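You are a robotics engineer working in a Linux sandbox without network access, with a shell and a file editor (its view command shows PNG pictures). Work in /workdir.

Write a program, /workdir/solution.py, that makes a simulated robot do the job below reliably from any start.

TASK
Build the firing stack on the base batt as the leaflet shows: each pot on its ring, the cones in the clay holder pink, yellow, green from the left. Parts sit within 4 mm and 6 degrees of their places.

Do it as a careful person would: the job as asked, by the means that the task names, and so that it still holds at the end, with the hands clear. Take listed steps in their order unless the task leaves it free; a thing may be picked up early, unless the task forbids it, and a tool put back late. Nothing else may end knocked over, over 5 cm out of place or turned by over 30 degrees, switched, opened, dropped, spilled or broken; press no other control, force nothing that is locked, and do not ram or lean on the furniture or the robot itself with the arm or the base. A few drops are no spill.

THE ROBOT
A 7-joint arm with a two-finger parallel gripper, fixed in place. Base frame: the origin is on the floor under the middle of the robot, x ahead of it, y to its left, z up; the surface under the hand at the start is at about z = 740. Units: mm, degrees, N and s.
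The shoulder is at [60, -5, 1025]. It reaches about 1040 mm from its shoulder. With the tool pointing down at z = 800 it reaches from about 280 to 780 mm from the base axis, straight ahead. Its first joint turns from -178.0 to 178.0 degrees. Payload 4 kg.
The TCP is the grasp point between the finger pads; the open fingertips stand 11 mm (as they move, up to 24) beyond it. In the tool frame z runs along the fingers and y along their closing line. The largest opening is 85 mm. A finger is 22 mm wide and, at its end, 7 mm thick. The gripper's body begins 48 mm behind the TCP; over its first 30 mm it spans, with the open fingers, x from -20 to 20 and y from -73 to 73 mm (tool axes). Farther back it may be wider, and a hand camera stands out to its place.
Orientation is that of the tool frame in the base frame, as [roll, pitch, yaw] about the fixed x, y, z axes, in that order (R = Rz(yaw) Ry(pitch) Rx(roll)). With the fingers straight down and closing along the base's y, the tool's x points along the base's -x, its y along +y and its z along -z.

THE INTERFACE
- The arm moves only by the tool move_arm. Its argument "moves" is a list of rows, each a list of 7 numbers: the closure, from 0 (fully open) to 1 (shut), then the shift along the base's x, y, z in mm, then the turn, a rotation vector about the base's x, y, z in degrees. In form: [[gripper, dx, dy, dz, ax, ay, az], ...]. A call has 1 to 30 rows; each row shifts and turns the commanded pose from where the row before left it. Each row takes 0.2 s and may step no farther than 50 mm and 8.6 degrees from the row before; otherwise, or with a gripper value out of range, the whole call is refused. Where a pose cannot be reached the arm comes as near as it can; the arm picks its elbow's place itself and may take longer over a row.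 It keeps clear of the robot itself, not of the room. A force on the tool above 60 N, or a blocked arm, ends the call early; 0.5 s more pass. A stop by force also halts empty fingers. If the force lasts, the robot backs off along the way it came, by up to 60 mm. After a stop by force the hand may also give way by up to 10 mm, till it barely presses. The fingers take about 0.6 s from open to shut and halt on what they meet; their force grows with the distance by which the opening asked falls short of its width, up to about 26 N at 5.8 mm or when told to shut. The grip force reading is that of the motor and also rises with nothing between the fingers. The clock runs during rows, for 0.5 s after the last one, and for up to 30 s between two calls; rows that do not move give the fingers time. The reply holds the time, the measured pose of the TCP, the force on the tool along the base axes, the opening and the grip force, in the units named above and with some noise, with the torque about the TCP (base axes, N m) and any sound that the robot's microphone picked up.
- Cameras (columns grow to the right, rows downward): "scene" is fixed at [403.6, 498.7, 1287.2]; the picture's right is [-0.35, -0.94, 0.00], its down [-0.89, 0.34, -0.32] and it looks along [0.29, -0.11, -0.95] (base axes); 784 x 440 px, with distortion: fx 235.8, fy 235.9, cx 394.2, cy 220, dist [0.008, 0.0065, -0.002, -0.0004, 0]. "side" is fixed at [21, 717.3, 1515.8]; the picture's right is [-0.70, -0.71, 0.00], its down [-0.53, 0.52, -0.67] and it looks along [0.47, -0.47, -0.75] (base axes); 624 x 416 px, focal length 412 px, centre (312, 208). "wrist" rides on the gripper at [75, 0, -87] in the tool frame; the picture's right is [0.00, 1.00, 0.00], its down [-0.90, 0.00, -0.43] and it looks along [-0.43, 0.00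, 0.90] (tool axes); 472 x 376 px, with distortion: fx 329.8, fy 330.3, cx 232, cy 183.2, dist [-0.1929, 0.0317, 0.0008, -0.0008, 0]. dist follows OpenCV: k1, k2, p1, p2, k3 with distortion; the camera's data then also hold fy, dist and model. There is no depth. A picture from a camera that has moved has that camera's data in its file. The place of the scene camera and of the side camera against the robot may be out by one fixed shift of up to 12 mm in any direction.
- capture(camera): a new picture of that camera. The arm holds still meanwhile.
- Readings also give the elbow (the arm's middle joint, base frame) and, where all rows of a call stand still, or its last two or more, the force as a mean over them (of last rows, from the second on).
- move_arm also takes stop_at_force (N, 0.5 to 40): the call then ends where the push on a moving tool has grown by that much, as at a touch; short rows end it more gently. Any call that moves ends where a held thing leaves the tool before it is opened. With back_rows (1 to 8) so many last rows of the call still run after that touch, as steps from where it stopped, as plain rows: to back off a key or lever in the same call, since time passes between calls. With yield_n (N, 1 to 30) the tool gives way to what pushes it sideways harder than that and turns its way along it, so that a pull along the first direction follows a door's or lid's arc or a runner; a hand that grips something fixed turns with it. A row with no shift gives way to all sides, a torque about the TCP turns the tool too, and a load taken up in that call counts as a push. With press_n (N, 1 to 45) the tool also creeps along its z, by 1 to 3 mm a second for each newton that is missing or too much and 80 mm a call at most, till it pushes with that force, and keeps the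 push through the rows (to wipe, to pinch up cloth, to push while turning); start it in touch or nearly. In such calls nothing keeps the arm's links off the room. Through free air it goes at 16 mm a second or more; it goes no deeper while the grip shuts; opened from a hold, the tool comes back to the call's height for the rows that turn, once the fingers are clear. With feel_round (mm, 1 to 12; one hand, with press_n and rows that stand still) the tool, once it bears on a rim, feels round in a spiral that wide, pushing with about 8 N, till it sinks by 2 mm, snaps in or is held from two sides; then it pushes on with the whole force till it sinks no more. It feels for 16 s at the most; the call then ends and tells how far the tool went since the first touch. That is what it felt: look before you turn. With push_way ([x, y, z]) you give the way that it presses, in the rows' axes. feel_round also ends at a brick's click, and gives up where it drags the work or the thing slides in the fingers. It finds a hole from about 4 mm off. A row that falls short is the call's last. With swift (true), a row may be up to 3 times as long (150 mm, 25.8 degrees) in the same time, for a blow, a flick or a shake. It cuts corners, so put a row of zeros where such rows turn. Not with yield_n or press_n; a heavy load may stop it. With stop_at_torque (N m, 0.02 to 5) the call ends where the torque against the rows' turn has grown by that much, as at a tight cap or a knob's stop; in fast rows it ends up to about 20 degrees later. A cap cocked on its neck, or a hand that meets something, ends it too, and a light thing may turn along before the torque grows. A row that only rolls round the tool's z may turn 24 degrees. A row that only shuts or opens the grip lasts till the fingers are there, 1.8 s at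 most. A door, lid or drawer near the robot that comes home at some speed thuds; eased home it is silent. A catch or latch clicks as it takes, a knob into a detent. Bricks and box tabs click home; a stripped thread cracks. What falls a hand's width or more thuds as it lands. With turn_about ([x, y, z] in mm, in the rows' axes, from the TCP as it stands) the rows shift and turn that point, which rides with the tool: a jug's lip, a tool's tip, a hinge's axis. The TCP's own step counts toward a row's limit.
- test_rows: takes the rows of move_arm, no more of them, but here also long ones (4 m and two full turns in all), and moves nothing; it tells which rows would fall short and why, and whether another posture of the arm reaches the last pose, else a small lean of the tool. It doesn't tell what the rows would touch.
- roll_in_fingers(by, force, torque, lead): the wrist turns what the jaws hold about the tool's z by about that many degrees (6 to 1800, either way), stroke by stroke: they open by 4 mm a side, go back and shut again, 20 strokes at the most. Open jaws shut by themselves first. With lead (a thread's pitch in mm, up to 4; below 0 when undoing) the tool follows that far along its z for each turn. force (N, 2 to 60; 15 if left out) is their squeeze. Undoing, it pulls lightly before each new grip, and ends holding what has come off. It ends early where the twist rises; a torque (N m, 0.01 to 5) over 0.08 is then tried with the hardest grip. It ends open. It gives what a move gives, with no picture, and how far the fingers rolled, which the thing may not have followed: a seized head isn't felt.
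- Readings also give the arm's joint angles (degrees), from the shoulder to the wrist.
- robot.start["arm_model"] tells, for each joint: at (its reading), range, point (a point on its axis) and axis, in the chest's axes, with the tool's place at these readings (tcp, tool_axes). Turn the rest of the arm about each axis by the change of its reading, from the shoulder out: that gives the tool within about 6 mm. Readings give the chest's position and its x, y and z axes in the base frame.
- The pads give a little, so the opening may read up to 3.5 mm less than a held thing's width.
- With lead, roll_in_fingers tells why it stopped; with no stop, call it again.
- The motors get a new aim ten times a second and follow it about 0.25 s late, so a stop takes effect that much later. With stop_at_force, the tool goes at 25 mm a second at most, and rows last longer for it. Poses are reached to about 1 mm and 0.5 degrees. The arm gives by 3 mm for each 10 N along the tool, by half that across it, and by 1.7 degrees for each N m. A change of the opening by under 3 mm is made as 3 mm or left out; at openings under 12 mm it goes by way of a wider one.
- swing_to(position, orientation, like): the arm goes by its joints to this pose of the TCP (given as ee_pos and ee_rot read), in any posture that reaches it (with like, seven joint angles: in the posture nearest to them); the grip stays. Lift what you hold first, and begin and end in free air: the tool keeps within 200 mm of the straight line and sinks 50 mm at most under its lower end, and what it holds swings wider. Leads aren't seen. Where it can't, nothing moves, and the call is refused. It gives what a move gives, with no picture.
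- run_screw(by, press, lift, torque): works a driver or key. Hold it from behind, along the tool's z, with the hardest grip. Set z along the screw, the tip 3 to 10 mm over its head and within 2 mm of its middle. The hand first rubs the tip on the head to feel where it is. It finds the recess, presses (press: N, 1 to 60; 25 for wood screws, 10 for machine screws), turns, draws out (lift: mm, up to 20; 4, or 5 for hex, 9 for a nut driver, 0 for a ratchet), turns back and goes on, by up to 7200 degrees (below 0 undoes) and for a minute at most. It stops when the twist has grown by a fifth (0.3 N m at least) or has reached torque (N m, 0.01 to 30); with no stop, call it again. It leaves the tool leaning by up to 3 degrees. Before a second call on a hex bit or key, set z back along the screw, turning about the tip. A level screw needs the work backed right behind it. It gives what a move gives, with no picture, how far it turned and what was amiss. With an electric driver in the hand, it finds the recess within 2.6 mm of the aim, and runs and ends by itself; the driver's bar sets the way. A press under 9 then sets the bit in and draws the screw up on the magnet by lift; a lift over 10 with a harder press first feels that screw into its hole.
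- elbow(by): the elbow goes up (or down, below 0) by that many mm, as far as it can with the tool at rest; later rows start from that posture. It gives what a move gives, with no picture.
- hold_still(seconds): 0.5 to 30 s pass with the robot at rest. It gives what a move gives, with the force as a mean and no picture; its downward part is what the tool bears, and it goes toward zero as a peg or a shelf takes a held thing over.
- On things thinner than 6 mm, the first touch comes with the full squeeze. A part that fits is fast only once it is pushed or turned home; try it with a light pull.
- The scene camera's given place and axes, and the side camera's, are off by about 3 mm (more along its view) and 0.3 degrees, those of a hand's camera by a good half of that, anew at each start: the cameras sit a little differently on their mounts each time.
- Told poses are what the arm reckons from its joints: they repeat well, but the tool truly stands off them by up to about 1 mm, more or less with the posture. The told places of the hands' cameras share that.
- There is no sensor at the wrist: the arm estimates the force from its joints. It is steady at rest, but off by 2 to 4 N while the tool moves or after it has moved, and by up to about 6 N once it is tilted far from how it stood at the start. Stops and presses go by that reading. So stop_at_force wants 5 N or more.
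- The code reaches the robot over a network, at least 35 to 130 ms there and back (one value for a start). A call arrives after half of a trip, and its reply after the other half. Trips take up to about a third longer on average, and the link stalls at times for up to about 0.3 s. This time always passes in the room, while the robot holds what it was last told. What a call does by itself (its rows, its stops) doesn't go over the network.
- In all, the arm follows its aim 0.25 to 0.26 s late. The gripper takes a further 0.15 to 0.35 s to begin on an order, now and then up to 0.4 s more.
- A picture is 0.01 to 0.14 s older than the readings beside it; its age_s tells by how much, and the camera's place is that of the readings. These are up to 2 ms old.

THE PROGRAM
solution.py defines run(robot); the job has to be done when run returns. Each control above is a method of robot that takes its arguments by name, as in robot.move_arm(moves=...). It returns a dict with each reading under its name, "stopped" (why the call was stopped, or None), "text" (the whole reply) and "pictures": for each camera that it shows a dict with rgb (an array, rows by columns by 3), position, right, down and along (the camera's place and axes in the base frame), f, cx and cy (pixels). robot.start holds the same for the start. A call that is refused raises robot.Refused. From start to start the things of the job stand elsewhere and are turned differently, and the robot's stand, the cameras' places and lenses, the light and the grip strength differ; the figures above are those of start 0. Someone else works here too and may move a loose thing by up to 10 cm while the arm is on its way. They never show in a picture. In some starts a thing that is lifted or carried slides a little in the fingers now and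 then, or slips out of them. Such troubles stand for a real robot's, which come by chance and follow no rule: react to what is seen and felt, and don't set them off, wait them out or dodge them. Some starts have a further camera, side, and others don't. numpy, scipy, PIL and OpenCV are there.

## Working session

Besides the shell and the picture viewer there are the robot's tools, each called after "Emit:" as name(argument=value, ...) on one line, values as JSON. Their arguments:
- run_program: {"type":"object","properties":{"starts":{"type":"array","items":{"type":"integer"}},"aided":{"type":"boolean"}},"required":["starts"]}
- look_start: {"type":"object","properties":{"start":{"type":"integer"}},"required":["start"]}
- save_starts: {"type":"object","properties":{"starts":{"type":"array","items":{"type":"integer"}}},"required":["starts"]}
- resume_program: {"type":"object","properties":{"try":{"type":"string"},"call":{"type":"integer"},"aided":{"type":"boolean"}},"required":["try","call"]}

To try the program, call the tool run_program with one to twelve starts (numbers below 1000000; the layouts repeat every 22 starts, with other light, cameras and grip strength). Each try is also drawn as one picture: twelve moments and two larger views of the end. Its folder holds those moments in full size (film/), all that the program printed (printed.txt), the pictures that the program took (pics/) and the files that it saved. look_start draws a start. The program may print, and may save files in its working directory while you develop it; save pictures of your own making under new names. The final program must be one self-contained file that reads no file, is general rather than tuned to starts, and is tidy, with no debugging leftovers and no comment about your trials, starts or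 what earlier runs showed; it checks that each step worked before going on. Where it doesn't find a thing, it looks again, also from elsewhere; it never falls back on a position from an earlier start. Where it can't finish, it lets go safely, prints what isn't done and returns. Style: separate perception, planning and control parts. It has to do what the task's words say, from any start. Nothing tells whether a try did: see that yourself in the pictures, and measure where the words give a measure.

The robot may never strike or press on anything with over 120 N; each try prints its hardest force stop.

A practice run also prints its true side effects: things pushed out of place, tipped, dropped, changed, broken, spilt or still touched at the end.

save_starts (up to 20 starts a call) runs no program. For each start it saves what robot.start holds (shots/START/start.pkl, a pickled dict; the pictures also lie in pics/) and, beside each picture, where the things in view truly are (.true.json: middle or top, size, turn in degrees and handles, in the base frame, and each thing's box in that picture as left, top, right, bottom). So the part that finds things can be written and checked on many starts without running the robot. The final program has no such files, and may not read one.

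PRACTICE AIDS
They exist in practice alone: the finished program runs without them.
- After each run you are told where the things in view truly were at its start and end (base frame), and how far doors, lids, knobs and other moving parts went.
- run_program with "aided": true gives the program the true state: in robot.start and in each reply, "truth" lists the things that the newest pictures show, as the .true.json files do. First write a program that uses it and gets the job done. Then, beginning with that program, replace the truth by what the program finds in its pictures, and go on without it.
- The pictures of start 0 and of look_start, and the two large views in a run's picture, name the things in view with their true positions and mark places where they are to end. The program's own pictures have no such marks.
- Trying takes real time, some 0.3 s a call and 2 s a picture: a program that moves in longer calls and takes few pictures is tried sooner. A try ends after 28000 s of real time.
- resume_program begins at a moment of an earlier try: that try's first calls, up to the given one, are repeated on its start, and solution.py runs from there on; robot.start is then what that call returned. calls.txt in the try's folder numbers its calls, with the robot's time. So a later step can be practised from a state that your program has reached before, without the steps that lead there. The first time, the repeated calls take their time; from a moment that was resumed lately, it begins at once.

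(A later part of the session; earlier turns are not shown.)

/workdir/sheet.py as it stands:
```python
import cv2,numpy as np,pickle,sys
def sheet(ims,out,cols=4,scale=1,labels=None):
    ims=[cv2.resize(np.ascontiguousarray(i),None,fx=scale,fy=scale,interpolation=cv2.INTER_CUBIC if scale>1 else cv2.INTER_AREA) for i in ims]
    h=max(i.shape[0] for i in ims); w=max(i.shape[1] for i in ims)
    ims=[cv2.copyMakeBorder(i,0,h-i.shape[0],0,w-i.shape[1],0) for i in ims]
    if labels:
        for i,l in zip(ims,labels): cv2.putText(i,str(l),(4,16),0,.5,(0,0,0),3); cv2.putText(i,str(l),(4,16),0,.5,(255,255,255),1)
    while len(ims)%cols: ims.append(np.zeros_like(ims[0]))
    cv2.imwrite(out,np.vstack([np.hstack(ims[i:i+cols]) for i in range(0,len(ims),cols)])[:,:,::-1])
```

```bash
cd /workdir; cat src/c_view.py src/c_xfit.py
```

```text
# ======================================================================================
# Perception: pictures
# ======================================================================================

PICTURE_SIZE = (560, 430)
PICTURE_MIDDLE = np.array(PICTURE_SIZE) / 2


def log_colours(rgb):
    """Brightness, red over green and green over blue, as logarithms."""
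    mix = np.array([[1 / 3, 1 / 3, 1 / 3], [1, -1, 0], [0, 1, -1]], np.float32)
    return cv2.transform(np.log(np.maximum(rgb, 0) + 4), mix)


def sample(image, pixels, method=cv2.INTER_LINEAR):
    return cv2.remap(image, pixels.astype(np.float32), None, method)


@dataclass
class Eye:
    """What is learnt about the hand camera: its place, focal length and colour cast."""
    mount: np.ndarray
    zoom: float = 1.0
    table_warmth: float = 0.3


class View:
    """One picture of the hand camera, freed of lens distortion, and where it was taken."""

    def __init__(self, picture, tool, opening, eye):
        self.tool, self.eye, self.focal = tool, eye, picture["f"]
        told = np.array([[self.focal, 0, picture["cx"] - 0.5], [0, picture.get("fy", self.focal), picture["cy"] - 0.5],
                         [0, 0, 1]])
        distortion = np.array(picture.get("dist", np.zeros(5)), float)
        ideal = np.array([[self.focal, 0, PICTURE_MIDDLE[0]], [0, self.focal, PICTURE_MIDDLE[1]], [0, 0, 1]])
        source = cv2.initUndistortRectifyMap(told, distortion, None, ideal, PICTURE_SIZE, cv2.CV_32FC2)[0]
        smooth = cv2.GaussianBlur(picture["rgb"].astype(np.float32), (0, 0), 0.7)
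        self.rgb = cv2.remap(smooth, source, None, cv2.INTER_CUBIC, borderMode=cv2.BORDER_REPLICATE)
        self.free = ((source > 2) & (source < np.array(smooth.shape[1::-1]) - 3)).all(-1).astype(np.float32)
        for link in finger_links(round(opening)):
            hull = cv2.convexHull(self.pixels(apply(inverse(eye.mount), link)).round().astype(np.int32))
            cv2.fillConvexPoly(self.free, hull, 0)
            cv2.polylines(self.free, [hull], True, 0, 5)

    @property
    def camera(self):
        return self.tool @ self.eye.mount

    @property
    def lens(self):
        focal = self.focal * self.eye.zoom
        return np.array([[focal, 0, PICTURE_MIDDLE[0]], [0, focal, PICTURE_MIDDLE[1]], [0, 0, 1]])

    def pixels(self, points):
        """Where points of the camera's frame show."""
        return points[..., :2] / np.maximum(points[..., 2:], 1) * (self.focal * self.eye.zoom) + PICTURE_MIDDLE

    def project(self, points):
        return self.pixels(apply(inverse(self.camera), points))

    def shows(self, pixels):
        return sample(self.free, pixels.reshape(1, -1, 2), cv2.INTER_NEAREST).reshape(pixels.shape[:-1]) > 0

    def warmth(self):
        return cv2.blur(log_colours(self.rgb)[..., 1:].sum(-1), (5, 5)) * self.free

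    @property
    def wood(self):
        """Which pixels have the colour of the table."""
        return np.abs(self.warmth - self.eye.table_warmth) < 0.12

    def table_share(self, points):
        """How many of these points of the table's plane lie on the table."""
        return float(sample(self.wood.astype(np.float32), self.project(points)[None]).mean())

    def tones(self):
        """Log colours against those of the table, which takes out exposure and colour cast."""
        colours = log_colours(self.rgb)
        return colours - np.median(colours[self.wood if self.wood.any() else self.free > 0], axis=0)

    def slopes(self):
        """Products of the colour gradients, from which the contrast across any line follows."""
        smooth = cv2.GaussianBlur(self.rgb, (0, 0), 1.0)
        across, down = (cv2.Sobel(smooth, -1, *order, scale=0.25) for order in ((1, 0), (0, 1)))
        return np.dstack([(a * b).sum(-1) for a, b in ((across, across), (across, 2 * down), (down, down))])

    def likeness(self, kind):
        """How much each pixel has the colour of this kind of part, from 0 to 1."""
        brightness, first, second = cv2.split(self.tones)
        strength = np.hypot(*kind.tint)
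        along = (first * kind.tint[0] + second * kind.tint[1]) / strength ** 2
        across = (first * kind.tint[1] - second * kind.tint[0]) / strength / (0.045 + 0.15 * strength)
        low, high = kind.brightness
        return (np.interp(along, (0.25, 0.7, 1.6, 2.4), (0, 1, 1, 0)) * np.exp(-across ** 2 / 2)
                * np.interp(brightness, (low - 0.4, low, high, high + 0.15), (0, 1, 1, 0))).astype(np.float32)
# ======================================================================================
# Perception: fitting a model's edges to pictures
# ======================================================================================

class Trace:
    """The edges of a part that one view shows, with their places and normals in the picture."""

    def __init__(self, view, part, others=()):
        self.view, self.part = view, part
        eye = view.camera[:3, 3]
        samples = part.kind.shape.outline(apply(inverse(part.pose), eye))
        points = apply(part.pose, samples[:, :3])
        self.whole = len(samples)
        visible = view.shows(view.project(points)) if len(points) else np.zeros(0, bool)
        for other in others:
            if other is not part and visible.any():
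                frame = inverse(other.pose)
                visible[visible] = ~other.kind.shape.hides(apply(frame, points[visible]), apply(frame, eye))
        samples, points = samples[visible], points[visible]
        self.points, self.painted = samples[:, :3], samples[:, 12] > 0
        self.pixels = view.project(points)
        self.along = unit(view.project(points + 0.1 * samples[:, 3:6] @ part.pose[:3, :3].T) - self.pixels)
        self.normals = self.along[:, ::-1] * (1, -1)

    def __len__(self):
        return len(self.points)

    def contrasts(self, poses):
        """For each pose of the part, how much contrast lies across its edges in all."""
        pick = slice(None, None, len(self) // 200 + 1)
        frames = inverse(self.view.camera) @ poses
        pixels = self.view.pixels(self.points[pick] @ frames[:, :3, :3].transpose(0, 2, 1) + frames[:, None, :3, 3])
        u, v = self.normals[pick].T
        contrast = np.sqrt(np.abs((sample(self.view.slopes, pixels) * np.column_stack([u * u, u * v, v * v])).sum(-1)))
        return (contrast / (contrast + 20)).mean(1) * len(self)

    def match(self, reach):
        """Pairs each sample with the best edge of the picture within `reach` pixels across it."""
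        offsets = np.arange(-reach - 2, reach + 2.01, 0.5)
        lines = self.pixels[:, None] + self.normals[:, None] * offsets[:, None]
        profile = sum(sample(self.view.rgb, lines + self.along[:, None] * k, cv2.INTER_CUBIC) for k in (-1, 0, 1)) / 3
        grey = profile.mean(-1)
        step = np.linalg.norm(profile[:, 5:-3] - profile[:, 3:-5], axis=-1)
        line = np.maximum((grey[:, :-8] + grey[:, 8:]) / 2 - grey[:, 4:-4], 0)
        response = np.where(self.painted[:, None], line, step)
        before, here, after = response[:, :-2], response[:, 1:-1], response[:, 2:]
        peaks = here * ((here >= before) & (here > after))
        best = np.arange(len(self)), np.argmax(peaks * np.exp(-0.5 * (offsets[5:-5] / reach) ** 2), axis=1)
        bend = np.minimum(before[best] - 2 * here[best] + after[best], -1e-6)
        self.weights = np.clip((peaks[best] - 3) / 12, 0, 1)
        offset = offsets[5:-5][best[1]] + np.clip(0.25 * (before[best] - after[best]) / bend, -0.25, 0.25)
        self.targets = self.pixels + self.normals * offset[:, None]
        return self

    def tinted(self):
        """The share of the edges that have the part's colour on one side."""
        sides = self.pixels + self.normals * np.array([-3, -1.5, 1.5, 3])[:, None, None]
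        return float(sample(self.view.likeness(self.part.kind), sides).max(0).mean())

    def misfit(self, in_camera):
        return ((self.view.pixels(apply(in_camera, self.points)) - self.targets) * self.normals).sum(1)


def solve(misfit, weights, guess, spreads, reach):
    """One robust Gauss-Newton step for unknowns that are expected near zero, within their spreads."""
    errors = misfit(guess)
    slopes = np.column_stack([(misfit(guess + nudge) - errors) / 0.01 for nudge in np.eye(len(guess)) * 0.01])
    step, stiffness = np.zeros(len(guess)), 1 / spreads ** 2
    for tolerance in reach * np.array([1.0, 0.6, 0.4, 0.3, 0.3]):
        trust = weights / (1 + ((errors + slopes @ step) / tolerance) ** 2) ** 2
        normal = slopes.T @ (slopes * trust[:, None]) + np.diag(stiffness)
        step = -np.linalg.solve(normal, slopes.T @ (trust * errors) + stiffness * guess)
    return guess + step, errors + slopes @ step


def moved(part_pose, middle, change):
    """The pose after a shift and a turn about the part's middle, both along the base's axes."""
    return pose(middle + change[:3], change[3:]) @ pose(-middle) @ part_pose


def traces_of(part, views, others):
    return [trace for trace in (Trace(view, part, others) for view in views) if len(trace) > 10]


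def refine(group, views, others, spreads, reaches=(3, 2, 1.5)):
    """Fits parts that move as one to the views. Returns the share of their edges that the views confirm."""
    origins, middle = {part: part.pose for part in group}, group[0].middle
    change, support = np.zeros(6), 0.0
    for reach in reaches:
        traces = [trace.match(reach) for part in group for trace in traces_of(part, views, others)]
        if not traces:
            return 0.0
        cameras = [inverse(trace.view.camera) for trace in traces]
        weights = np.concatenate([trace.weights for trace in traces])

        def misfit(x):
            motion = moved(np.eye(4), middle, x)
            return np.concatenate([trace.misfit(camera @ motion @ origins[trace.part])
                                   for trace, camera in zip(traces, cameras)])

        change, errors = solve(misfit, weights, change, np.array(spreads, float), reach)
        support = float(np.mean(weights * np.exp(-errors ** 2)))
        for part in group:
            part.pose = moved(origins[part], middle, change)
    return support


def slide_search(part, views, others, reach, turns=(0,), axes=np.eye(3)[:2]):
    """Moves the part to the shift (along two axes) and turn at which its edges meet most contrast."""
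    distance = min(np.linalg.norm(view.camera[:3, 3] - part.middle) for view in views)
    ticks = np.linspace(-reach, reach, 2 * int(np.ceil(reach / (distance / 250))) + 1)
    shifts = np.stack(np.meshgrid(ticks, ticks), -1).reshape(-1, 2) @ axes
    best = (0.0, part.pose)
    for turn in turns:
        trial = Part(part.kind, moved(part.pose, part.middle, np.array([0, 0, 0, *np.cross(*axes) * turn])))
        traces = traces_of(trial, views, [other for other in others if other is not part])
        if traces:
            poses = np.repeat(trial.pose[None], len(shifts), 0)
            poses[:, :3, 3] += shifts
            scores = sum(trace.contrasts(poses) for trace in traces) / (sum(map(len, traces)) + 10)
            best = max(best, (scores.max(), poses[scores.argmax()]), key=lambda entry: entry[0])
    part.pose = best[1]


def calibrate(batt, views, eye):
    """Fits the batt and the camera's true place and focal length to views from several sides."""
    height = TABLE_HEIGHT if abs(batt.pose[2, 3] - TABLE_HEIGHT) < 8 else batt.pose[2, 3]
    origin, middle, mount = upright(*batt.pose[:2, 3], height, yaw_of(batt.pose)), batt.middle, eye.mount
    spreads = np.array([10, 10, 0.8, 0.05, 0.05, 10, 2, 2, 2, 0.3, 0.3, 0.3, 0.6] + [0.35, 0.35, 0.2] * len(views))
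    change = np.zeros(len(spreads))

    def adopt(x):
        batt.pose, eye.mount, eye.zoom = moved(origin, middle, x[:6]), mount @ pose(x[6:9], x[9:12]), 1 + x[12] / 100

    def misfit(x):
        adopt(x)
        sway = dict(zip(views, x[13:].reshape(-1, 3)))
        return np.concatenate([trace.misfit(inverse(trace.view.camera) @ shifted(batt.pose, sway[trace.view]))
                               for trace in traces])

    for reach in (6, 4, 3, 2):
        traces = [trace.match(reach) for trace in traces_of(batt, views, ())]
        change, _ = solve(misfit, np.concatenate([trace.weights for trace in traces]), change, spreads, reach)
        adopt(change)
```

```bash
cd /workdir; cat src/c_yfind.py; cat devtail.py; cat lab.py; cat t17.py
```

```text
# ======================================================================================
# Perception: finding and following parts
# ======================================================================================

# How far a fit may shift (x, y, z) and turn (about x, y, z) a part, as standard deviations.
RESTING = (10, 10, 0.3, 0.1, 0.1, 10)
LEVEL = (10, 10, 10, 0.1, 0.1, 10)
ASKEW = (10, 10, 6, 8, 8, 10)
SETTLED = (1.5, 1.5, 0.3, 0.05, 0.05, 1.5)
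GRIPPED = (2, 2, 0.2, 0.7, 0.7, 5)
IN_HAND = (1, 1, 0.6, 1.5, 1.5, 3)
SLID = (4, 4, 4, 6, 6, 6)
SET_DOWN = (3, 3, 1.5, 1, 1, 5)

# The share of a part's edges that a picture shows where the part is, and where it is not.
CONFIRMED, GONE = 0.33, 0.22


def section(shape, attitude, height, ticks):
    """Which cells of a level grid lie inside the shape at this height."""
    cells = np.stack(np.meshgrid(ticks, ticks, [height]), -1)[:, :, 0]
    return shape.gap(apply(inverse(attitude), cells)) < 0


class ColourMap:
    """Pictures laid over a level grid, to find where a colour fills a part's volume."""

    def __init__(self, views, table, middle, reach, cell):
        self.views, self.cell = views, cell
        self.corner, self.size = np.array(middle[:2]) - reach, int(2 * reach / cell)
        self.bare = self.depth(self.layer([view.wood for view in views], table) > 0.5)
        self.on_table = self.depth(self.depth(self.bare < 10) < 140) > 115

    def depth(self, cells):
        """How far inside the marked area each cell lies."""
        return np.minimum(cv2.distanceTransform(cells.astype(np.uint8), cv2.DIST_L2, 3), self.size) * self.cell

    def layer(self, images, height):
        """The mean, over each cell, of what the images show at this height."""
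        total, count = np.zeros((2, self.size, self.size), np.float32)
        grid = np.array([[self.cell, 0, self.corner[0]], [0, self.cell, self.corner[1]], [0, 0, height], [0, 0, 1]])
        flags = cv2.INTER_LINEAR | cv2.WARP_INVERSE_MAP
        for view, image in zip(self.views, images):
            mapping = view.lens @ inverse(view.camera)[:3] @ grid
            total += cv2.warpPerspective(image * view.free, mapping, total.shape, flags=flags)
            count += cv2.warpPerspective(view.free, mapping, total.shape, flags=flags)
        return total / (count + 0.01)

    def bare_spots(self, radius):
        """The middles of patches of bare table."""
        return self.corner + np.argwhere(self.bare[::10, ::10] > radius)[:, ::-1] * 10 * self.cell

    def candidates(self, kind, attitude, floor, period, count):
        """The likeliest poses, with their scores, of a part that rests in this attitude at this height."""
        shape = kind.shape
        surface = apply(attitude, shape.surface)
        half = int((np.linalg.norm(surface[:, :2], axis=1).max() + 12) / self.cell)
        ticks = np.arange(-half, half + 1) * self.cell
        heights = np.arange(surface[:, 2].max() - 0.5, surface[:, 2].min(), -2.0)
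        areas = np.array([section(shape, attitude, height, ticks).sum() for height in heights])
        heights = heights[np.argmax(areas > 0.3 * areas.max())::9][:3]
        images = [view.likeness(kind) for view in self.views]
        layers = [self.layer(images, floor + height) for height in heights]
        yaws = np.arange(0, period, np.clip(500 / half / self.cell, 4, 30)) if period else np.zeros(1)
        best, best_yaw = np.zeros((2, self.size, self.size), np.float32)
        for yaw in yaws:
            sections = [section(shape, upright(0, 0, 0, yaw) @ attitude, height, ticks) for height in heights]
            distance = self.depth(~sections[0])
            surround = (distance > 4) & (distance < 12)
            score = np.mean([cv2.filter2D(layer, -1, inside / np.float32(max(inside.sum(), 1)))
                             for layer, inside in zip(layers, sections)], axis=0)
            score -= cv2.filter2D(layers[0], -1, surround / np.float32(surround.sum()))
            best_yaw[score > best] = yaw
            best = np.maximum(best, score * self.on_table)
        for _ in range(count):
            row, column = np.unravel_index(best.argmax(), best.shape)
            if best[row, column] > 0.08:
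                x, y = self.corner + np.array([column, row]) * self.cell
                yield float(best[row, column]), upright(x, y, floor, best_yaw[row, column]) @ attitude
            cv2.circle(best, (int(column), int(row)), int(max(0.7 * shape.radius, 16) / self.cell), 0, -1)


def best_views(views, part, count=4):
    """The views that show most of a part from nearest by."""
    points = part.surface[::7]
    worth = [view.shows(view.project(points)).mean() ** 2 / np.linalg.norm(view.camera[:3, 3] - part.middle)
             for view in views]
    return [views[i] for i in np.argsort(worth)[::-1][:count] if worth[i] > 0.25 * max(worth)]


def overlap(part, other):
    """Whether a part would lie in another, or in its stand."""
    points = apply(part.pose, part.kind.shape.core)
    if other.kind.raised:
        points[:, 2] = np.maximum(points[:, 2], other.middle[2])
    return np.mean(other.gap(points) < 0) > 0.1


class Scene:
    """The table, the parts that have been found on it, and where they are."""

    def __init__(self):
        self.eye = Eye(CAMERA_MOUNT)
        self.table = TABLE_HEIGHT
        self.parts = []
        self.bare_spots = []

    def learn_table(self, views):
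        """Takes the table's colour from views that show much of it."""
        warmth = max(np.percentile(view.warmth[view.free > 0], 80) for view in views)
        self.eye.table_warmth = float(np.clip(warmth, 0.28, 0.55))

    def colour_map(self, views, middle, reach=700):
        return ColourMap(views, self.table, middle, reach, 2.5 if reach > 400 else 2.0)

    def lacking(self):
        kinds = list(LOOSE_THINGS)
        for part in self.parts:
            if part.kind in kinds:
                kinds.remove(part.kind)
        return kinds

    def has_room(self, part):
        return not any(overlap(part, other) for other in self.parts)

    def guesses(self, kind, colours, count, floor, fallen=False):
        """Parts that may be there, each with a measure of how well colour and edges agree."""
        period = 180 if fallen else {120: 0, 360: 180}.get(kind.period, kind.period)
        turns = {0: [0], 120: range(0, 120, 15), 180: [-3, 0, 3], 360: [-3, 0, 3, 177, 180, 183]}[kind.period]
        attitude, turns = (kind.on_side, [*range(-10, 11, 5), *range(170, 191, 5)]) if fallen else (np.eye(4), turns)
        for colour, guess in colours.candidates(kind, attitude, floor, period, count):
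            part = Part(kind, guess)
            views = best_views(colours.views, part)
            if views and self.has_room(part):
                slide_search(part, views, self.parts, 4 + kind.shape.radius / 15 + 6 * fallen, turns)
                yield colour, refine([part], views, self.parts, RESTING), part

    def discover(self, kinds, colours):
        """Adds one upright part for each of these kinds that the pictures show."""
        for kind in dict.fromkeys(kinds):
            wanted = kinds.count(kind)
            guesses = self.guesses(kind, colours, wanted + 4, self.table + kind.raised)
            for colour, support, part in sorted(guesses, key=lambda guess: -guess[0] * guess[1]):
                if wanted and colour * support > 0.12 and self.has_room(part):
                    self.parts.append(part)
                    wanted -= 1

    def search(self, kind, colours):
        """Poses, best first, for a part that may stand or lie on the table or on a plate."""
        floors = [(self.table + height, None) for height in {0.0, kind.raised}]
        floors += [(plate.pose[2, 3] + plate.kind.shape.solids[0].z[-1], plate)
                   for plate in self.parts if plate.kind in (BATT, SHELF)]
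        found = []
        for (floor, plate), fallen in itertools.product(floors, {False, bool(kind.tip)}):
            for colour, support, part in self.guesses(kind, colours, 3, floor, fallen):
                borne = plate is None or plate.gap(np.append(part.middle[:2], floor)) < 13
                if borne and colour * support > 0.05:
                    found.append((np.sqrt(colour) * support, part.pose))
        return [guess for _, guess in sorted(found, key=lambda entry: -entry[0])]

    def track(self, part, views, spreads, reach=0.0, turns=(0,), axes=np.eye(3)[:2]):
        """Follows a part from where it was last known; it stays there unless the views confirm the fit."""
        others = [other for other in self.parts if other is not part]
        best = Part(part.kind, part.pose)
        support = refine([best], views, others, spreads)
        if reach:
            searched = Part(part.kind, part.pose)
            slide_search(searched, views, others, reach, turns, axes)
            rival = refine([searched], views, others, spreads)
            if rival > support + 0.02:
                best, support = searched, rival
        if support > CONFIRMED:
            part.pose = best.pose
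        return support

    def track_together(self, group, views):
        """Follows a part on the table and all that it bears. Returns False if the views show that they are gone."""
        foot = group[0].pose
        for part in group:
            part.pose = upright(*foot[:2, 3], self.table, yaw_of(foot)) @ inverse(foot) @ part.pose
        if sum(len(trace) for part in group for trace in traces_of(part, views, self.parts)) < 150:
            return True
        before = [part.pose for part in group]
        support = refine(group, views, self.parts, SETTLED, (5, 3, 2, 1.5))
        if support < CONFIRMED:
            for part, earlier in zip(group, before):
                part.pose = earlier
        return support > GONE

    def has_colour(self, part, views):
        return any(trace.tinted() > 0.25 for trace in traces_of(part, views, self.parts))

    def plain_views(self, part, views):
        """The views that show nearly all of a part from near by."""
        near = [view for view in views if np.linalg.norm(part.middle - view.camera[:3, 3]) < 340]
        return [trace.view for trace in traces_of(part, near, self.parts) if len(trace) > max(30, 0.7 * trace.whole)]

    def is_gone(self, part, view):
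        """Whether the view should show the part plainly, and does not."""
        return bool(self.plain_views(part, [view])) and self.track(part, [view], RESTING, 4) < GONE


# ---------------- development logging (not part of the final program)
import pickle as _pk, sys as _sys, traceback as _tb, time as _time
_LOG = dict(views=[], tracks=[], moves=[], notes=[]); _B = []
_print = print
def _arm(): return _B[0].scout.arm
def _note(*a):
    _LOG['notes'].append(f"{_arm().reading['t']:6.1f} v{len(_LOG['views'])-1:<3d} " + ' '.join(map(str, a)))
def print(*a):
    _note('##', *a); _print(f"[{_arm().reading['t']:.0f}s]", *a)
def _f(a, n=1): return '(' + ' '.join(f'{x:.{n}f}' for x in np.ravel(a)) + ')'
_vi = View.__init__
def _vinit(self, picture, tool, opening, eye):
    _vi(self, picture, tool, opening, eye); self.index = len(_LOG['views'])
    _LOG['views'].append(dict(picture=picture, tool=tool, opening=opening, eye=(eye.mount, eye.zoom, eye.table_warmth), truth=_arm().reading.get('truth'), by=_sys._getframe(2).f_code.co_name,
                              parts=[(p.kind.name, p.pose) for p in _B[0].scene.parts], t=_arm().reading['t']))
View.__init__ = _vinit
_tr = Scene.track
def _track(self, part, views, spreads, *a, **k):
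    p0 = part.pose; s = _tr(self, part, views, spreads, *a, **k); D = part.pose @ inverse(p0); by = _sys._getframe(1).f_code.co_name
    _LOG['tracks'].append(dict(view=views[0].index, kind=part.kind.name, before=p0, after=part.pose, support=s, by=by, spreads=spreads))
    if by not in ('inspect', 'is_gone') or by == 'is_gone' and s < CONFIRMED:
        _note('  track', by, part.kind.name, 'ok' if s > CONFIRMED else 'LOST', f's{s:.2f} d', _f(part.pose[:3, 3] - p0[:3, 3]), _f(turn_of(D)))
    return s
Scene.track = _track
_rf = refine
def refine(group, *a, **k):
    s = _rf(group, *a, **k); _LOG['last'] = s; return s
_tt = Scene.track_together
def _ttrack(self, group, views):
    p0 = group[0].pose; _LOG['last'] = -1; ok = _tt(self, group, views); p = group[0].pose
    _note('  stack', 'ok' if ok else 'LOST', f"s{_LOG['last']:.2f} d", _f(p[:3, 3] - p0[:3, 3]), _f(turn_of(p @ inverse(p0)))); return ok
Scene.track_together = _ttrack
_sd = Arm.send
def _send(self, poses, **o):
    ok = _sd(self, poses, **o); r = self.reading
    _LOG['moves'].append(dict(target=poses[-1], tool=self.tool, ok=ok, reading={k: v for k, v in r.items() if k not in ('pictures', 'truth')}, options=o, n=len(poses)))
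    heard = [l for l in r['text'].split('\n') if 'sound' in l or 'heard' in l]
    if not ok or heard: _note('  move', 'ok' if ok else 'STOP', str(r['stopped'])[:48], 'left', _f(poses[-1][:3, 3] - self.tool[:3, 3]), 'F', _f(r['ft_force']), 'w', r['width'], heard or '', *(('q', _f(r['joint angles'], 0)) if not r['stopped'] else ()))
    return ok
Arm.send = _send
def _wrap(cls, name, show):
    f = getattr(cls, name)
    def g(self, *a, **k):
        t = _time.process_time(); r = f(self, *a, **k); _note(name, show(self, r, *a), f'[{_time.process_time() - t:.0f}s cpu]' if _time.process_time() - t > 6 else ''); return r
    setattr(cls, name, g)
def _err(b, step):
    p = b.parts[step.name].pose; e = inverse(step.kind.nearest_twin(b.place_of(step), p)) @ p; return step.name + ' ' + _f(e[:3, 3]) + _f(turn_of(e))
_wrap(Scout, 'survey', lambda b, r: f"{len(b.scene.parts)} table {b.scene.table:.1f} zoom {b.scene.eye.zoom:.4f} lacking {[k.name for k in b.scene.lacking()]} spots {len(b.scene.bare_spots)}")
_wrap(Handler, 'take', lambda b, r, part, g: f"{part.kind.name} w {b.arm.width} cost {g.cost:.1f} lean {180 - tilt_of(g.grip):.0f} polar {_f(b.scout.kinematics.polar(b.arm.tool)[:4], 0)} q {_f(b.arm.reading['joint angles'], 0)}" + ' STOPOVER' * g.stopover)
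_wrap(Handler, 'seat', lambda b, r, *a: f"{r}")
_wrap(Handler, 'set_aside', lambda b, r, p: f"{_f(p[:3, 3], 0)} tilt {tilt_of(p):.0f}")
_wrap(Builder, 'is_amiss', lambda b, r, step, v: f"{r} {_err(b, step)}")
_wrap(Builder, 'build', lambda b, r, step: f"{_err(b, step)}")
_wrap(Builder, 'inspect', lambda b, r: f"open {len(b.open_steps)}")
_wrap(Scout, 'find_again', lambda b, r, part, *a: f"{r} {part.kind.name} {_f(part.pose[:3, 3])} tilt {tilt_of(part.pose):.0f}")
_wrap(Scene, 'search', lambda b, r, kind, c: f"{kind.name} {[(_f(p[:3, 3], 0), round(tilt_of(p))) for p in r[:3]]}")
_wrap(Planner, 'stopover', lambda b, r, part, att, on: f"{part.kind.name} {r and (round(r.cost, 1), _f(r.goal[:3, 3], 0))}")
_bi = Builder.__init__
def _binit(self, robot): _bi(self, robot); _B[:] = [self]
Builder.__init__ = _binit
_run = run
def run(robot):
    try:
        _run(robot)
    except Exception:
        _print(_tb.format_exc()[-900:]); _note(_tb.format_exc()); raise
    finally:
        _LOG['start'] = {k: v for k, v in robot.start.items() if k != 'pictures'}; _LOG['placed'] = {n: p.pose for n, p in _B[0].parts.items()}; _LOG['spots'] = _B[0].scene.bare_spots
        _pk.dump(_LOG, open('log.pkl', 'wb')); open('notes.txt', 'w').write('\n'.join(_LOG['notes']) + '\n')
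import glob,pickle,time,sys
from sheet import sheet
for f in sorted(glob.glob('/workdir/src/*.py')): exec(compile(open(f).read(),f,'exec'))
np.set_printoptions(suppress=True,precision=2,linewidth=200)
SURVEYS={int(d.split('start')[1]):d for d in glob.glob('/workdir/runs/007_*')+glob.glob('/workdir/runs/009_*')}
def eepose(r): return pose(r['ee_pos'],Rotation.from_euler('xyz',r['ee_rot'],degrees=True).as_rotvec(degrees=True))
def load(s,mount=None):
    D=pickle.load(open(SURVEYS[s]+'/log.pkl','rb')); mount=mount or Eye(CAMERA_MOUNT)
    V=[(t,View(p,eepose(r),r['width'],mount)) for t,p,r in D['log']]
    S=Scene(); S.eye=mount; S.learn_table([v for t,v in V[:2]])
    return [v for t,v in V if t[0]=='survey'],[v for t,v in V if t[0]=='batt'],D['truth'],D['start']
def u8(v): return np.clip(v.rgb,0,255).astype(np.uint8)
from scipy.spatial import cKDTree
def kinds(): return {k.name:k for k in LOOSE_THINGS+[BATT]}
def runlog(d):
    L=pickle.load(open(f'/workdir/runs/{d}/log.pkl','rb')); return L
def getview(L,i):
    e=L['views'][i]; v=View(e['picture'],e['tool'],e['opening'],Eye(*e['eye'])); v.index=i; return v
def parts_of(lst): K=kinds(); return [Part(K[n],p) for n,p in lst]
def overlay(v,parts,others=(),scale=3,crop=None,margin=15,dots=True):
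    trs=[Trace(v,p,[o for o in others if o is not p]) for p in parts]; trs=[t.match(2) for t in trs if len(t)>0]
    if crop is None and trs:
        px=np.vstack([t.pixels for t in trs]); lo=np.maximum(px.min(0)-margin,0).astype(int); hi=np.minimum(px.max(0)+margin,PICTURE_SIZE).astype(int)
    elif crop is None or crop=='all': lo,hi=np.zeros(2,int),np.array(PICTURE_SIZE)
    else: lo,hi=np.array(crop[:2]),np.array(crop[2:])
    im=cv2.resize(u8(v)[lo[1]:hi[1],lo[0]:hi[0]],None,fx=scale,fy=scale,interpolation=cv2.INTER_CUBIC)
    for t in trs if dots else []:
        for p,w,q in zip(t.pixels,t.weights,t.targets):
            c=((p-lo+.5)*scale-.5)*16; cv2.circle(im,(int(c[0]),int(c[1])),int(max(12,scale*7)),(0,255,0) if w>.3 and np.linalg.norm(p-q)<.8 else (255,0,255),-1,cv2.LINE_AA,4)
    return im
def shapefit(make,items,P,reaches=(4,3,2,2,1.5),pose_sig=None):
    """make(dict)->Shape; items: list of (view,group,pose,others); each group gets x,y(,z) offsets"""
    groups=sorted({g for v,g,T,o in items}); P=dict(P)
    for g in groups:
        for a,s in zip('xyz',pose_sig or (3,3,.4)): P[f'_{a}{g}']=(0,s)
    names=list(P); x0=np.array([P[k][0] for k in names],float); sig=np.array([P[k][1] for k in names],float); x=x0.copy()
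    def place(x):
        d=dict(zip(names,x)); sh=make(d); return sh,[shifted(T,[d['_'+a+str(g)] for a in 'xyz']) for v,g,T,o in items]
    key=lambda S:np.c_[S[:,:3],S[:,3:6]*5,S[:,6:12]*2]
    def alls(sh,eye): return np.vstack([sh.fixed]+[l.limbs(eye) for l in sh.solids])
    for reach in reaches:
        sh,Ts=place(x); K=Kind('x',sh,(0,0),(0,0)); trs=[]
        for (v,g,T0,o),T in zip(items,Ts):
            t=Trace(v,Part(K,T),o)
            if len(t)<8: trs.append(None); continue
            t.match(reach); A=alls(sh,apply(inverse(T),v.camera[:3,3])); t.S=A[cKDTree(A[:,:3]).query(t.points)[1]]; trs.append(t)
        def res(x):
            sh,Ts=place(x); out=[]
            for t,T in zip(trs,Ts):
                if t is None: continue
                A=alls(sh,apply(inverse(T),t.view.camera[:3,3])); j=cKDTree(key(A)).query(key(t.S))[1]; p=A[j,:3]; p=p+A[j,3:6]*((t.S[:,:3]-p)*A[j,3:6]).sum(1)[:,None]
                out.append(((t.view.project(apply(T,p))-t.targets)*t.normals).sum(1))
            return np.concatenate(out)
        r0=res(x); J=np.stack([(res(x+np.eye(len(x))[i]*.03)-r0)/.03 for i in range(len(x))],1); w0=np.concatenate([t.weights for t in trs if t]); d=np.zeros(len(x))
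        for it in range(6):
            r=r0+J@d; c=reach*(1 if it==0 else .4); w=w0/(1+(r/c)**2)**2; A=J.T@(J*w[:,None])+np.diag(1/sig**2); d=-np.linalg.solve(A,J.T@(w*r0)+(x-x0)/sig**2)
        x=x+d
    r=r0+J@d; sd=np.sqrt(np.diag(np.linalg.inv(A)))
    print('rms',round(np.sqrt((w*r*r).sum()/w.sum()),3),'sup',round(np.mean(w0*np.exp(-r*r)),2),' '.join(f'{k}={a:.2f}({b:.2f})' for k,a,b in zip(names,x,sd) if k[0]!='_' or k[1]=='z'))
    return place(x)
from lab import *
def setup(d,i):
    L=runlog(d); S=Scene(); S.parts=parts_of(L['views'][i]['parts']); S.table=S.parts[0].pose[2,3]; S.bare_spots=L['spots']; S.eye=Eye(*L['views'][i]['eye'])
    K=Kinematics(L['start']); return L,S,K,Planner(K,S)
def why(P,part,place,grip,opening,rise):
    tool=place@grip; st=[P.arm.strain(at) for at in (tool, shifted(tool, rise * UP), backed(tool, APPROACH))]
    hand=apply(tool,hand_points(opening)); way=np.vstack([hand - tool[:3, 2] * back for back in (0, 12, 30, APPROACH)])
    return f"strain {np.round(st,1)} post {np.round(P.arm.posture(tool))} spin {P.arm.polar(tool)[3]:.0f} low {hand[:,2].min()-P.scene.table:.1f} room {P.clearance(way,(part,)):.1f} self {part.kind.shape.gap(apply(inverse(place), way)).min():.1f}"
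if __name__=='__main__':
    L,S,K,P=setup('017_start23',20)
    h=Part(HOLDER,upright(179,-708,740,-169)); S.parts=[p for p in S.parts if p.kind is not HOLDER]+[h]
    print([(p.kind.name,p.pose[:2,3].round(),round(yaw_of(p.pose))) for p in S.parts if np.linalg.norm(p.middle-h.middle)<170])
    for style,g in grips_on(h,S.table): print(round(style,1),why(P,h,h.pose,g,43,LIFT))
    ims=[u8(getview(L,i)) for i in (24,25)]
    cv2.imwrite('v/a.png',np.hstack(ims)[...,::-1])
```

Emit:
resume_program(try="017_start50", call=103, aided=true)

```text
start 50: the program ran to its end; ended at 337 s after 112 calls; force stops 0; side effects: none; picture: runs/018_start50/film.png
truly, at the start (base frame, mm): base batt middle [520.0, -210.0, 752.0], turned -141.0 degrees; tall kiln prop middle [487.0, -55.0, 787.0], turned 41.0 degrees; tall kiln prop middle [676.0, 35.0, 787.0], turned -109.0 degrees; tall kiln prop middle [681.0, 113.0, 787.0], turned -78.0 degrees; short kiln prop middle [378.0, -179.0, 773.0], turned 180.0 degrees; short kiln prop middle [347.0, -261.0, 773.0], turned 60.0 degrees; short kiln prop middle [207.0, -304.0, 773.0], turned 158.0 degrees; slotted shelf middle [787.0, -73.0, 762.0], turned -148.0 degrees; slotted shelf middle [323.0, -471.0, 762.0], turned -137.0 degrees; cone holder middle [502.0, -414.0, 747.0], turned -131.0 degrees; firing cone middle [584.0, -383.0, 769.0], turned -71.0 degrees; firing cone middle [724.0, -319.0, 769.0], turned 50.0 degrees; firing cone middle [639.0, -400.0, 769.0], turned -170.0 degrees; salt jar middle [616.0, 63.0, 761.0], turned -135.0 degrees; salt jar lid middle [597.0, -53.0, 753.0], turned -135.0 degrees; bud vase middle [397.0, -315.0, 773.0], turned -135.0 degrees
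truly, at the end (base frame, mm): base batt middle [520.0, -210.0, 752.0], turned -141.0 degrees; tall kiln prop middle [487.0, -55.0, 787.0], turned 41.0 degrees; tall kiln prop middle [676.0, 35.0, 787.0], turned -109.0 degrees; tall kiln prop middle [681.0, 113.0, 787.0], turned -78.0 degrees; short kiln prop middle [378.0, -179.0, 773.0], turned 180.0 degrees; short kiln prop middle [347.0, -261.0, 773.0], turned 60.0 degrees; short kiln prop middle [207.0, -304.0, 773.0], turned 158.0 degrees; slotted shelf middle [787.0, -73.0, 762.0], turned -148.0 degrees; slotted shelf middle [323.0, -471.0, 762.0], turned -137.0 degrees; cone holder middle [489.0, -171.0, 763.0], turned -141.0 degrees; firing cone middle [543.0, -397.0, 747.0], turned -70.0 degrees; firing cone middle [724.0, -319.0, 769.0], turned 50.0 degrees; firing cone middle [639.0, -400.0, 769.0], turned -170.0 degrees; salt jar middle [616.0, 63.0, 761.0], turned -135.0 degrees; salt jar lid middle [597.0, -53.0, 753.0], turned -135.0 degrees; bud vase middle [397.0, -315.0, 773.0], turned -135.0 degrees
lean 0 at 14 push 0: touch -0.8 F 1.2 | closed w 1.9 F 17.4 z 12.3 | lifted 0.0 0.0
lean 0 at 14 push 2: touch -0.9 F 2.1 | closed w 7.0 F 16.1 z 7.9 | lifted 0.0 0.0
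lean 0 at 14 push 5: touch -0.9 F 7.5 | closed w 10.9 F 16.6 z 5.0 | lifted 0.0 0.0
lean 0 at 30 push 3: touch -1.0 F 5.2 | closed w 11.2 F 8.9 z 2.7 | lifted 3.2 3.2
lean 0 at 2 push 2: touch -0.8 F 3.4 | closed w 7.7 F 15.7 z 7.7 | lifted 0.0 0.0
lean 20 at 14 push 3: touch -0.8 F 5.0 | closed w 15.7 F 6.5 z 0.2 | lifted 1.3 1.3
lean 45 at 14 push 3: touch -0.7 F 4.8 | closed w 9.3 F 14.2 z 5.5 | lifted 0.0 0.0
lean 45 at 5 push 3: touch -0.6 F 4.9 | closed w 13.1 F 10.0 z 3.0 | lifted 3.8 3.8
lean -45 at 8 push 3: touch 15.8 F 0.0 | closed w 0.0 F 0.0 z 12.9 | lifted 0.0 0.0
lean -20 at 8 push 3: touch -0.6 F 5.2 | closed w 13.1 F 10.8 z 2.9 | lifted 0.0 0.0
```

```bash
cd /workdir; ls runs | tr '\n' ' '; echo; grep -l "left the tool" runs/*/notes.txt runs/*/printed.txt runs/*/calls.txt 2>/dev/null; grep -h -B3 -A3 "left the tool" runs/01[0-6]*/notes.txt | cut -c1-220
```

```text
002_start1 003_start0 004_start0 005_start0 006_start0 007_start0 007_start1 007_start2 008_start0 009_start10 009_start11 009_start14 009_start16 009_start19 009_start3 009_start5 009_start8 010_start0 010_start1 011_start0 011_start3 012_start10 012_start11 012_start2 012_start3 012_start4 012_start5 012_start6 012_start7 013_start0 013_start8 014_start0 014_start8 015_start1 015_start12 015_start13 015_start14 015_start15 015_start16 015_start17 015_start18 015_start19 015_start9 017_start23 017_start37 017_start50 018_start50 
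runs/012_start5/notes.txt
runs/015_start14/notes.txt
 350.5 v80    track approach bowl ok s0.85 c0.93 d (0.6 1.1 0.3) (0.0 -0.0 -0.1)
 356.2 v81    track take bowl ok s0.66 c0.63 d (-0.1 0.6 0.1) (0.3 -0.1 -0.0)
 357.9 v81  take bowl w 54.0 cost 0.0 lean 0 polar (-109 634 804 184) q (-119 59 -23 59 21 65 -8)
 360.1 v81    move STOP stopped in row 5: the held thing left the tool; the commanded pose is  left (501.0 50.2 -17.8) F (0.0 -0.3 -1.5) w 0.0  q 
 367.2 v83  find_again bowl (-160.6 -595.0 740.1) tilt 0
 367.2 v83  ## bowl: the bowl slipped out of the fingers
 370.1 v84    track approach bowl ok s0.86 c0.93 d (0.2 0.7 0.3) (0.0 -0.0 -0.1)
--
 271.1 v76    track approach tall prop ok s0.54 d (-2.5 0.4 0.0) (0.0 -0.0 3.0)
 274.9 v77    track take tall prop ok s0.57 d (-0.1 -0.3 0.3) (0.0 -0.1 -0.0)
 276.9 v78    track take tall prop ok s0.62 d (0.3 0.1 0.0) (0.1 -0.4 0.0)
 278.7 v78    move STOP stopped in row 5: the held thing left the tool;  left (-0.2 0.7 -0.9) F (0.2 -0.3 1.9) w 12.8 
 280.9 v78    move STOP stopped in row 6: the held thing left the tool;  left (0.4 -0.2 -0.5) F (-0.5 -1.8 1.9) w 0.0 
 280.9 v78  ## left tall prop: the tall prop slipped out of the fingers
 290.9 v80    stack ok s0.67 d (0.7 -0.5 -0.5) (0.1 0.0 0.0)
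 290.9 v80    track sits_right lid ok s0.55 d (0.0 -0.0 0.0) (-0.2 -0.0 -0.0)
```

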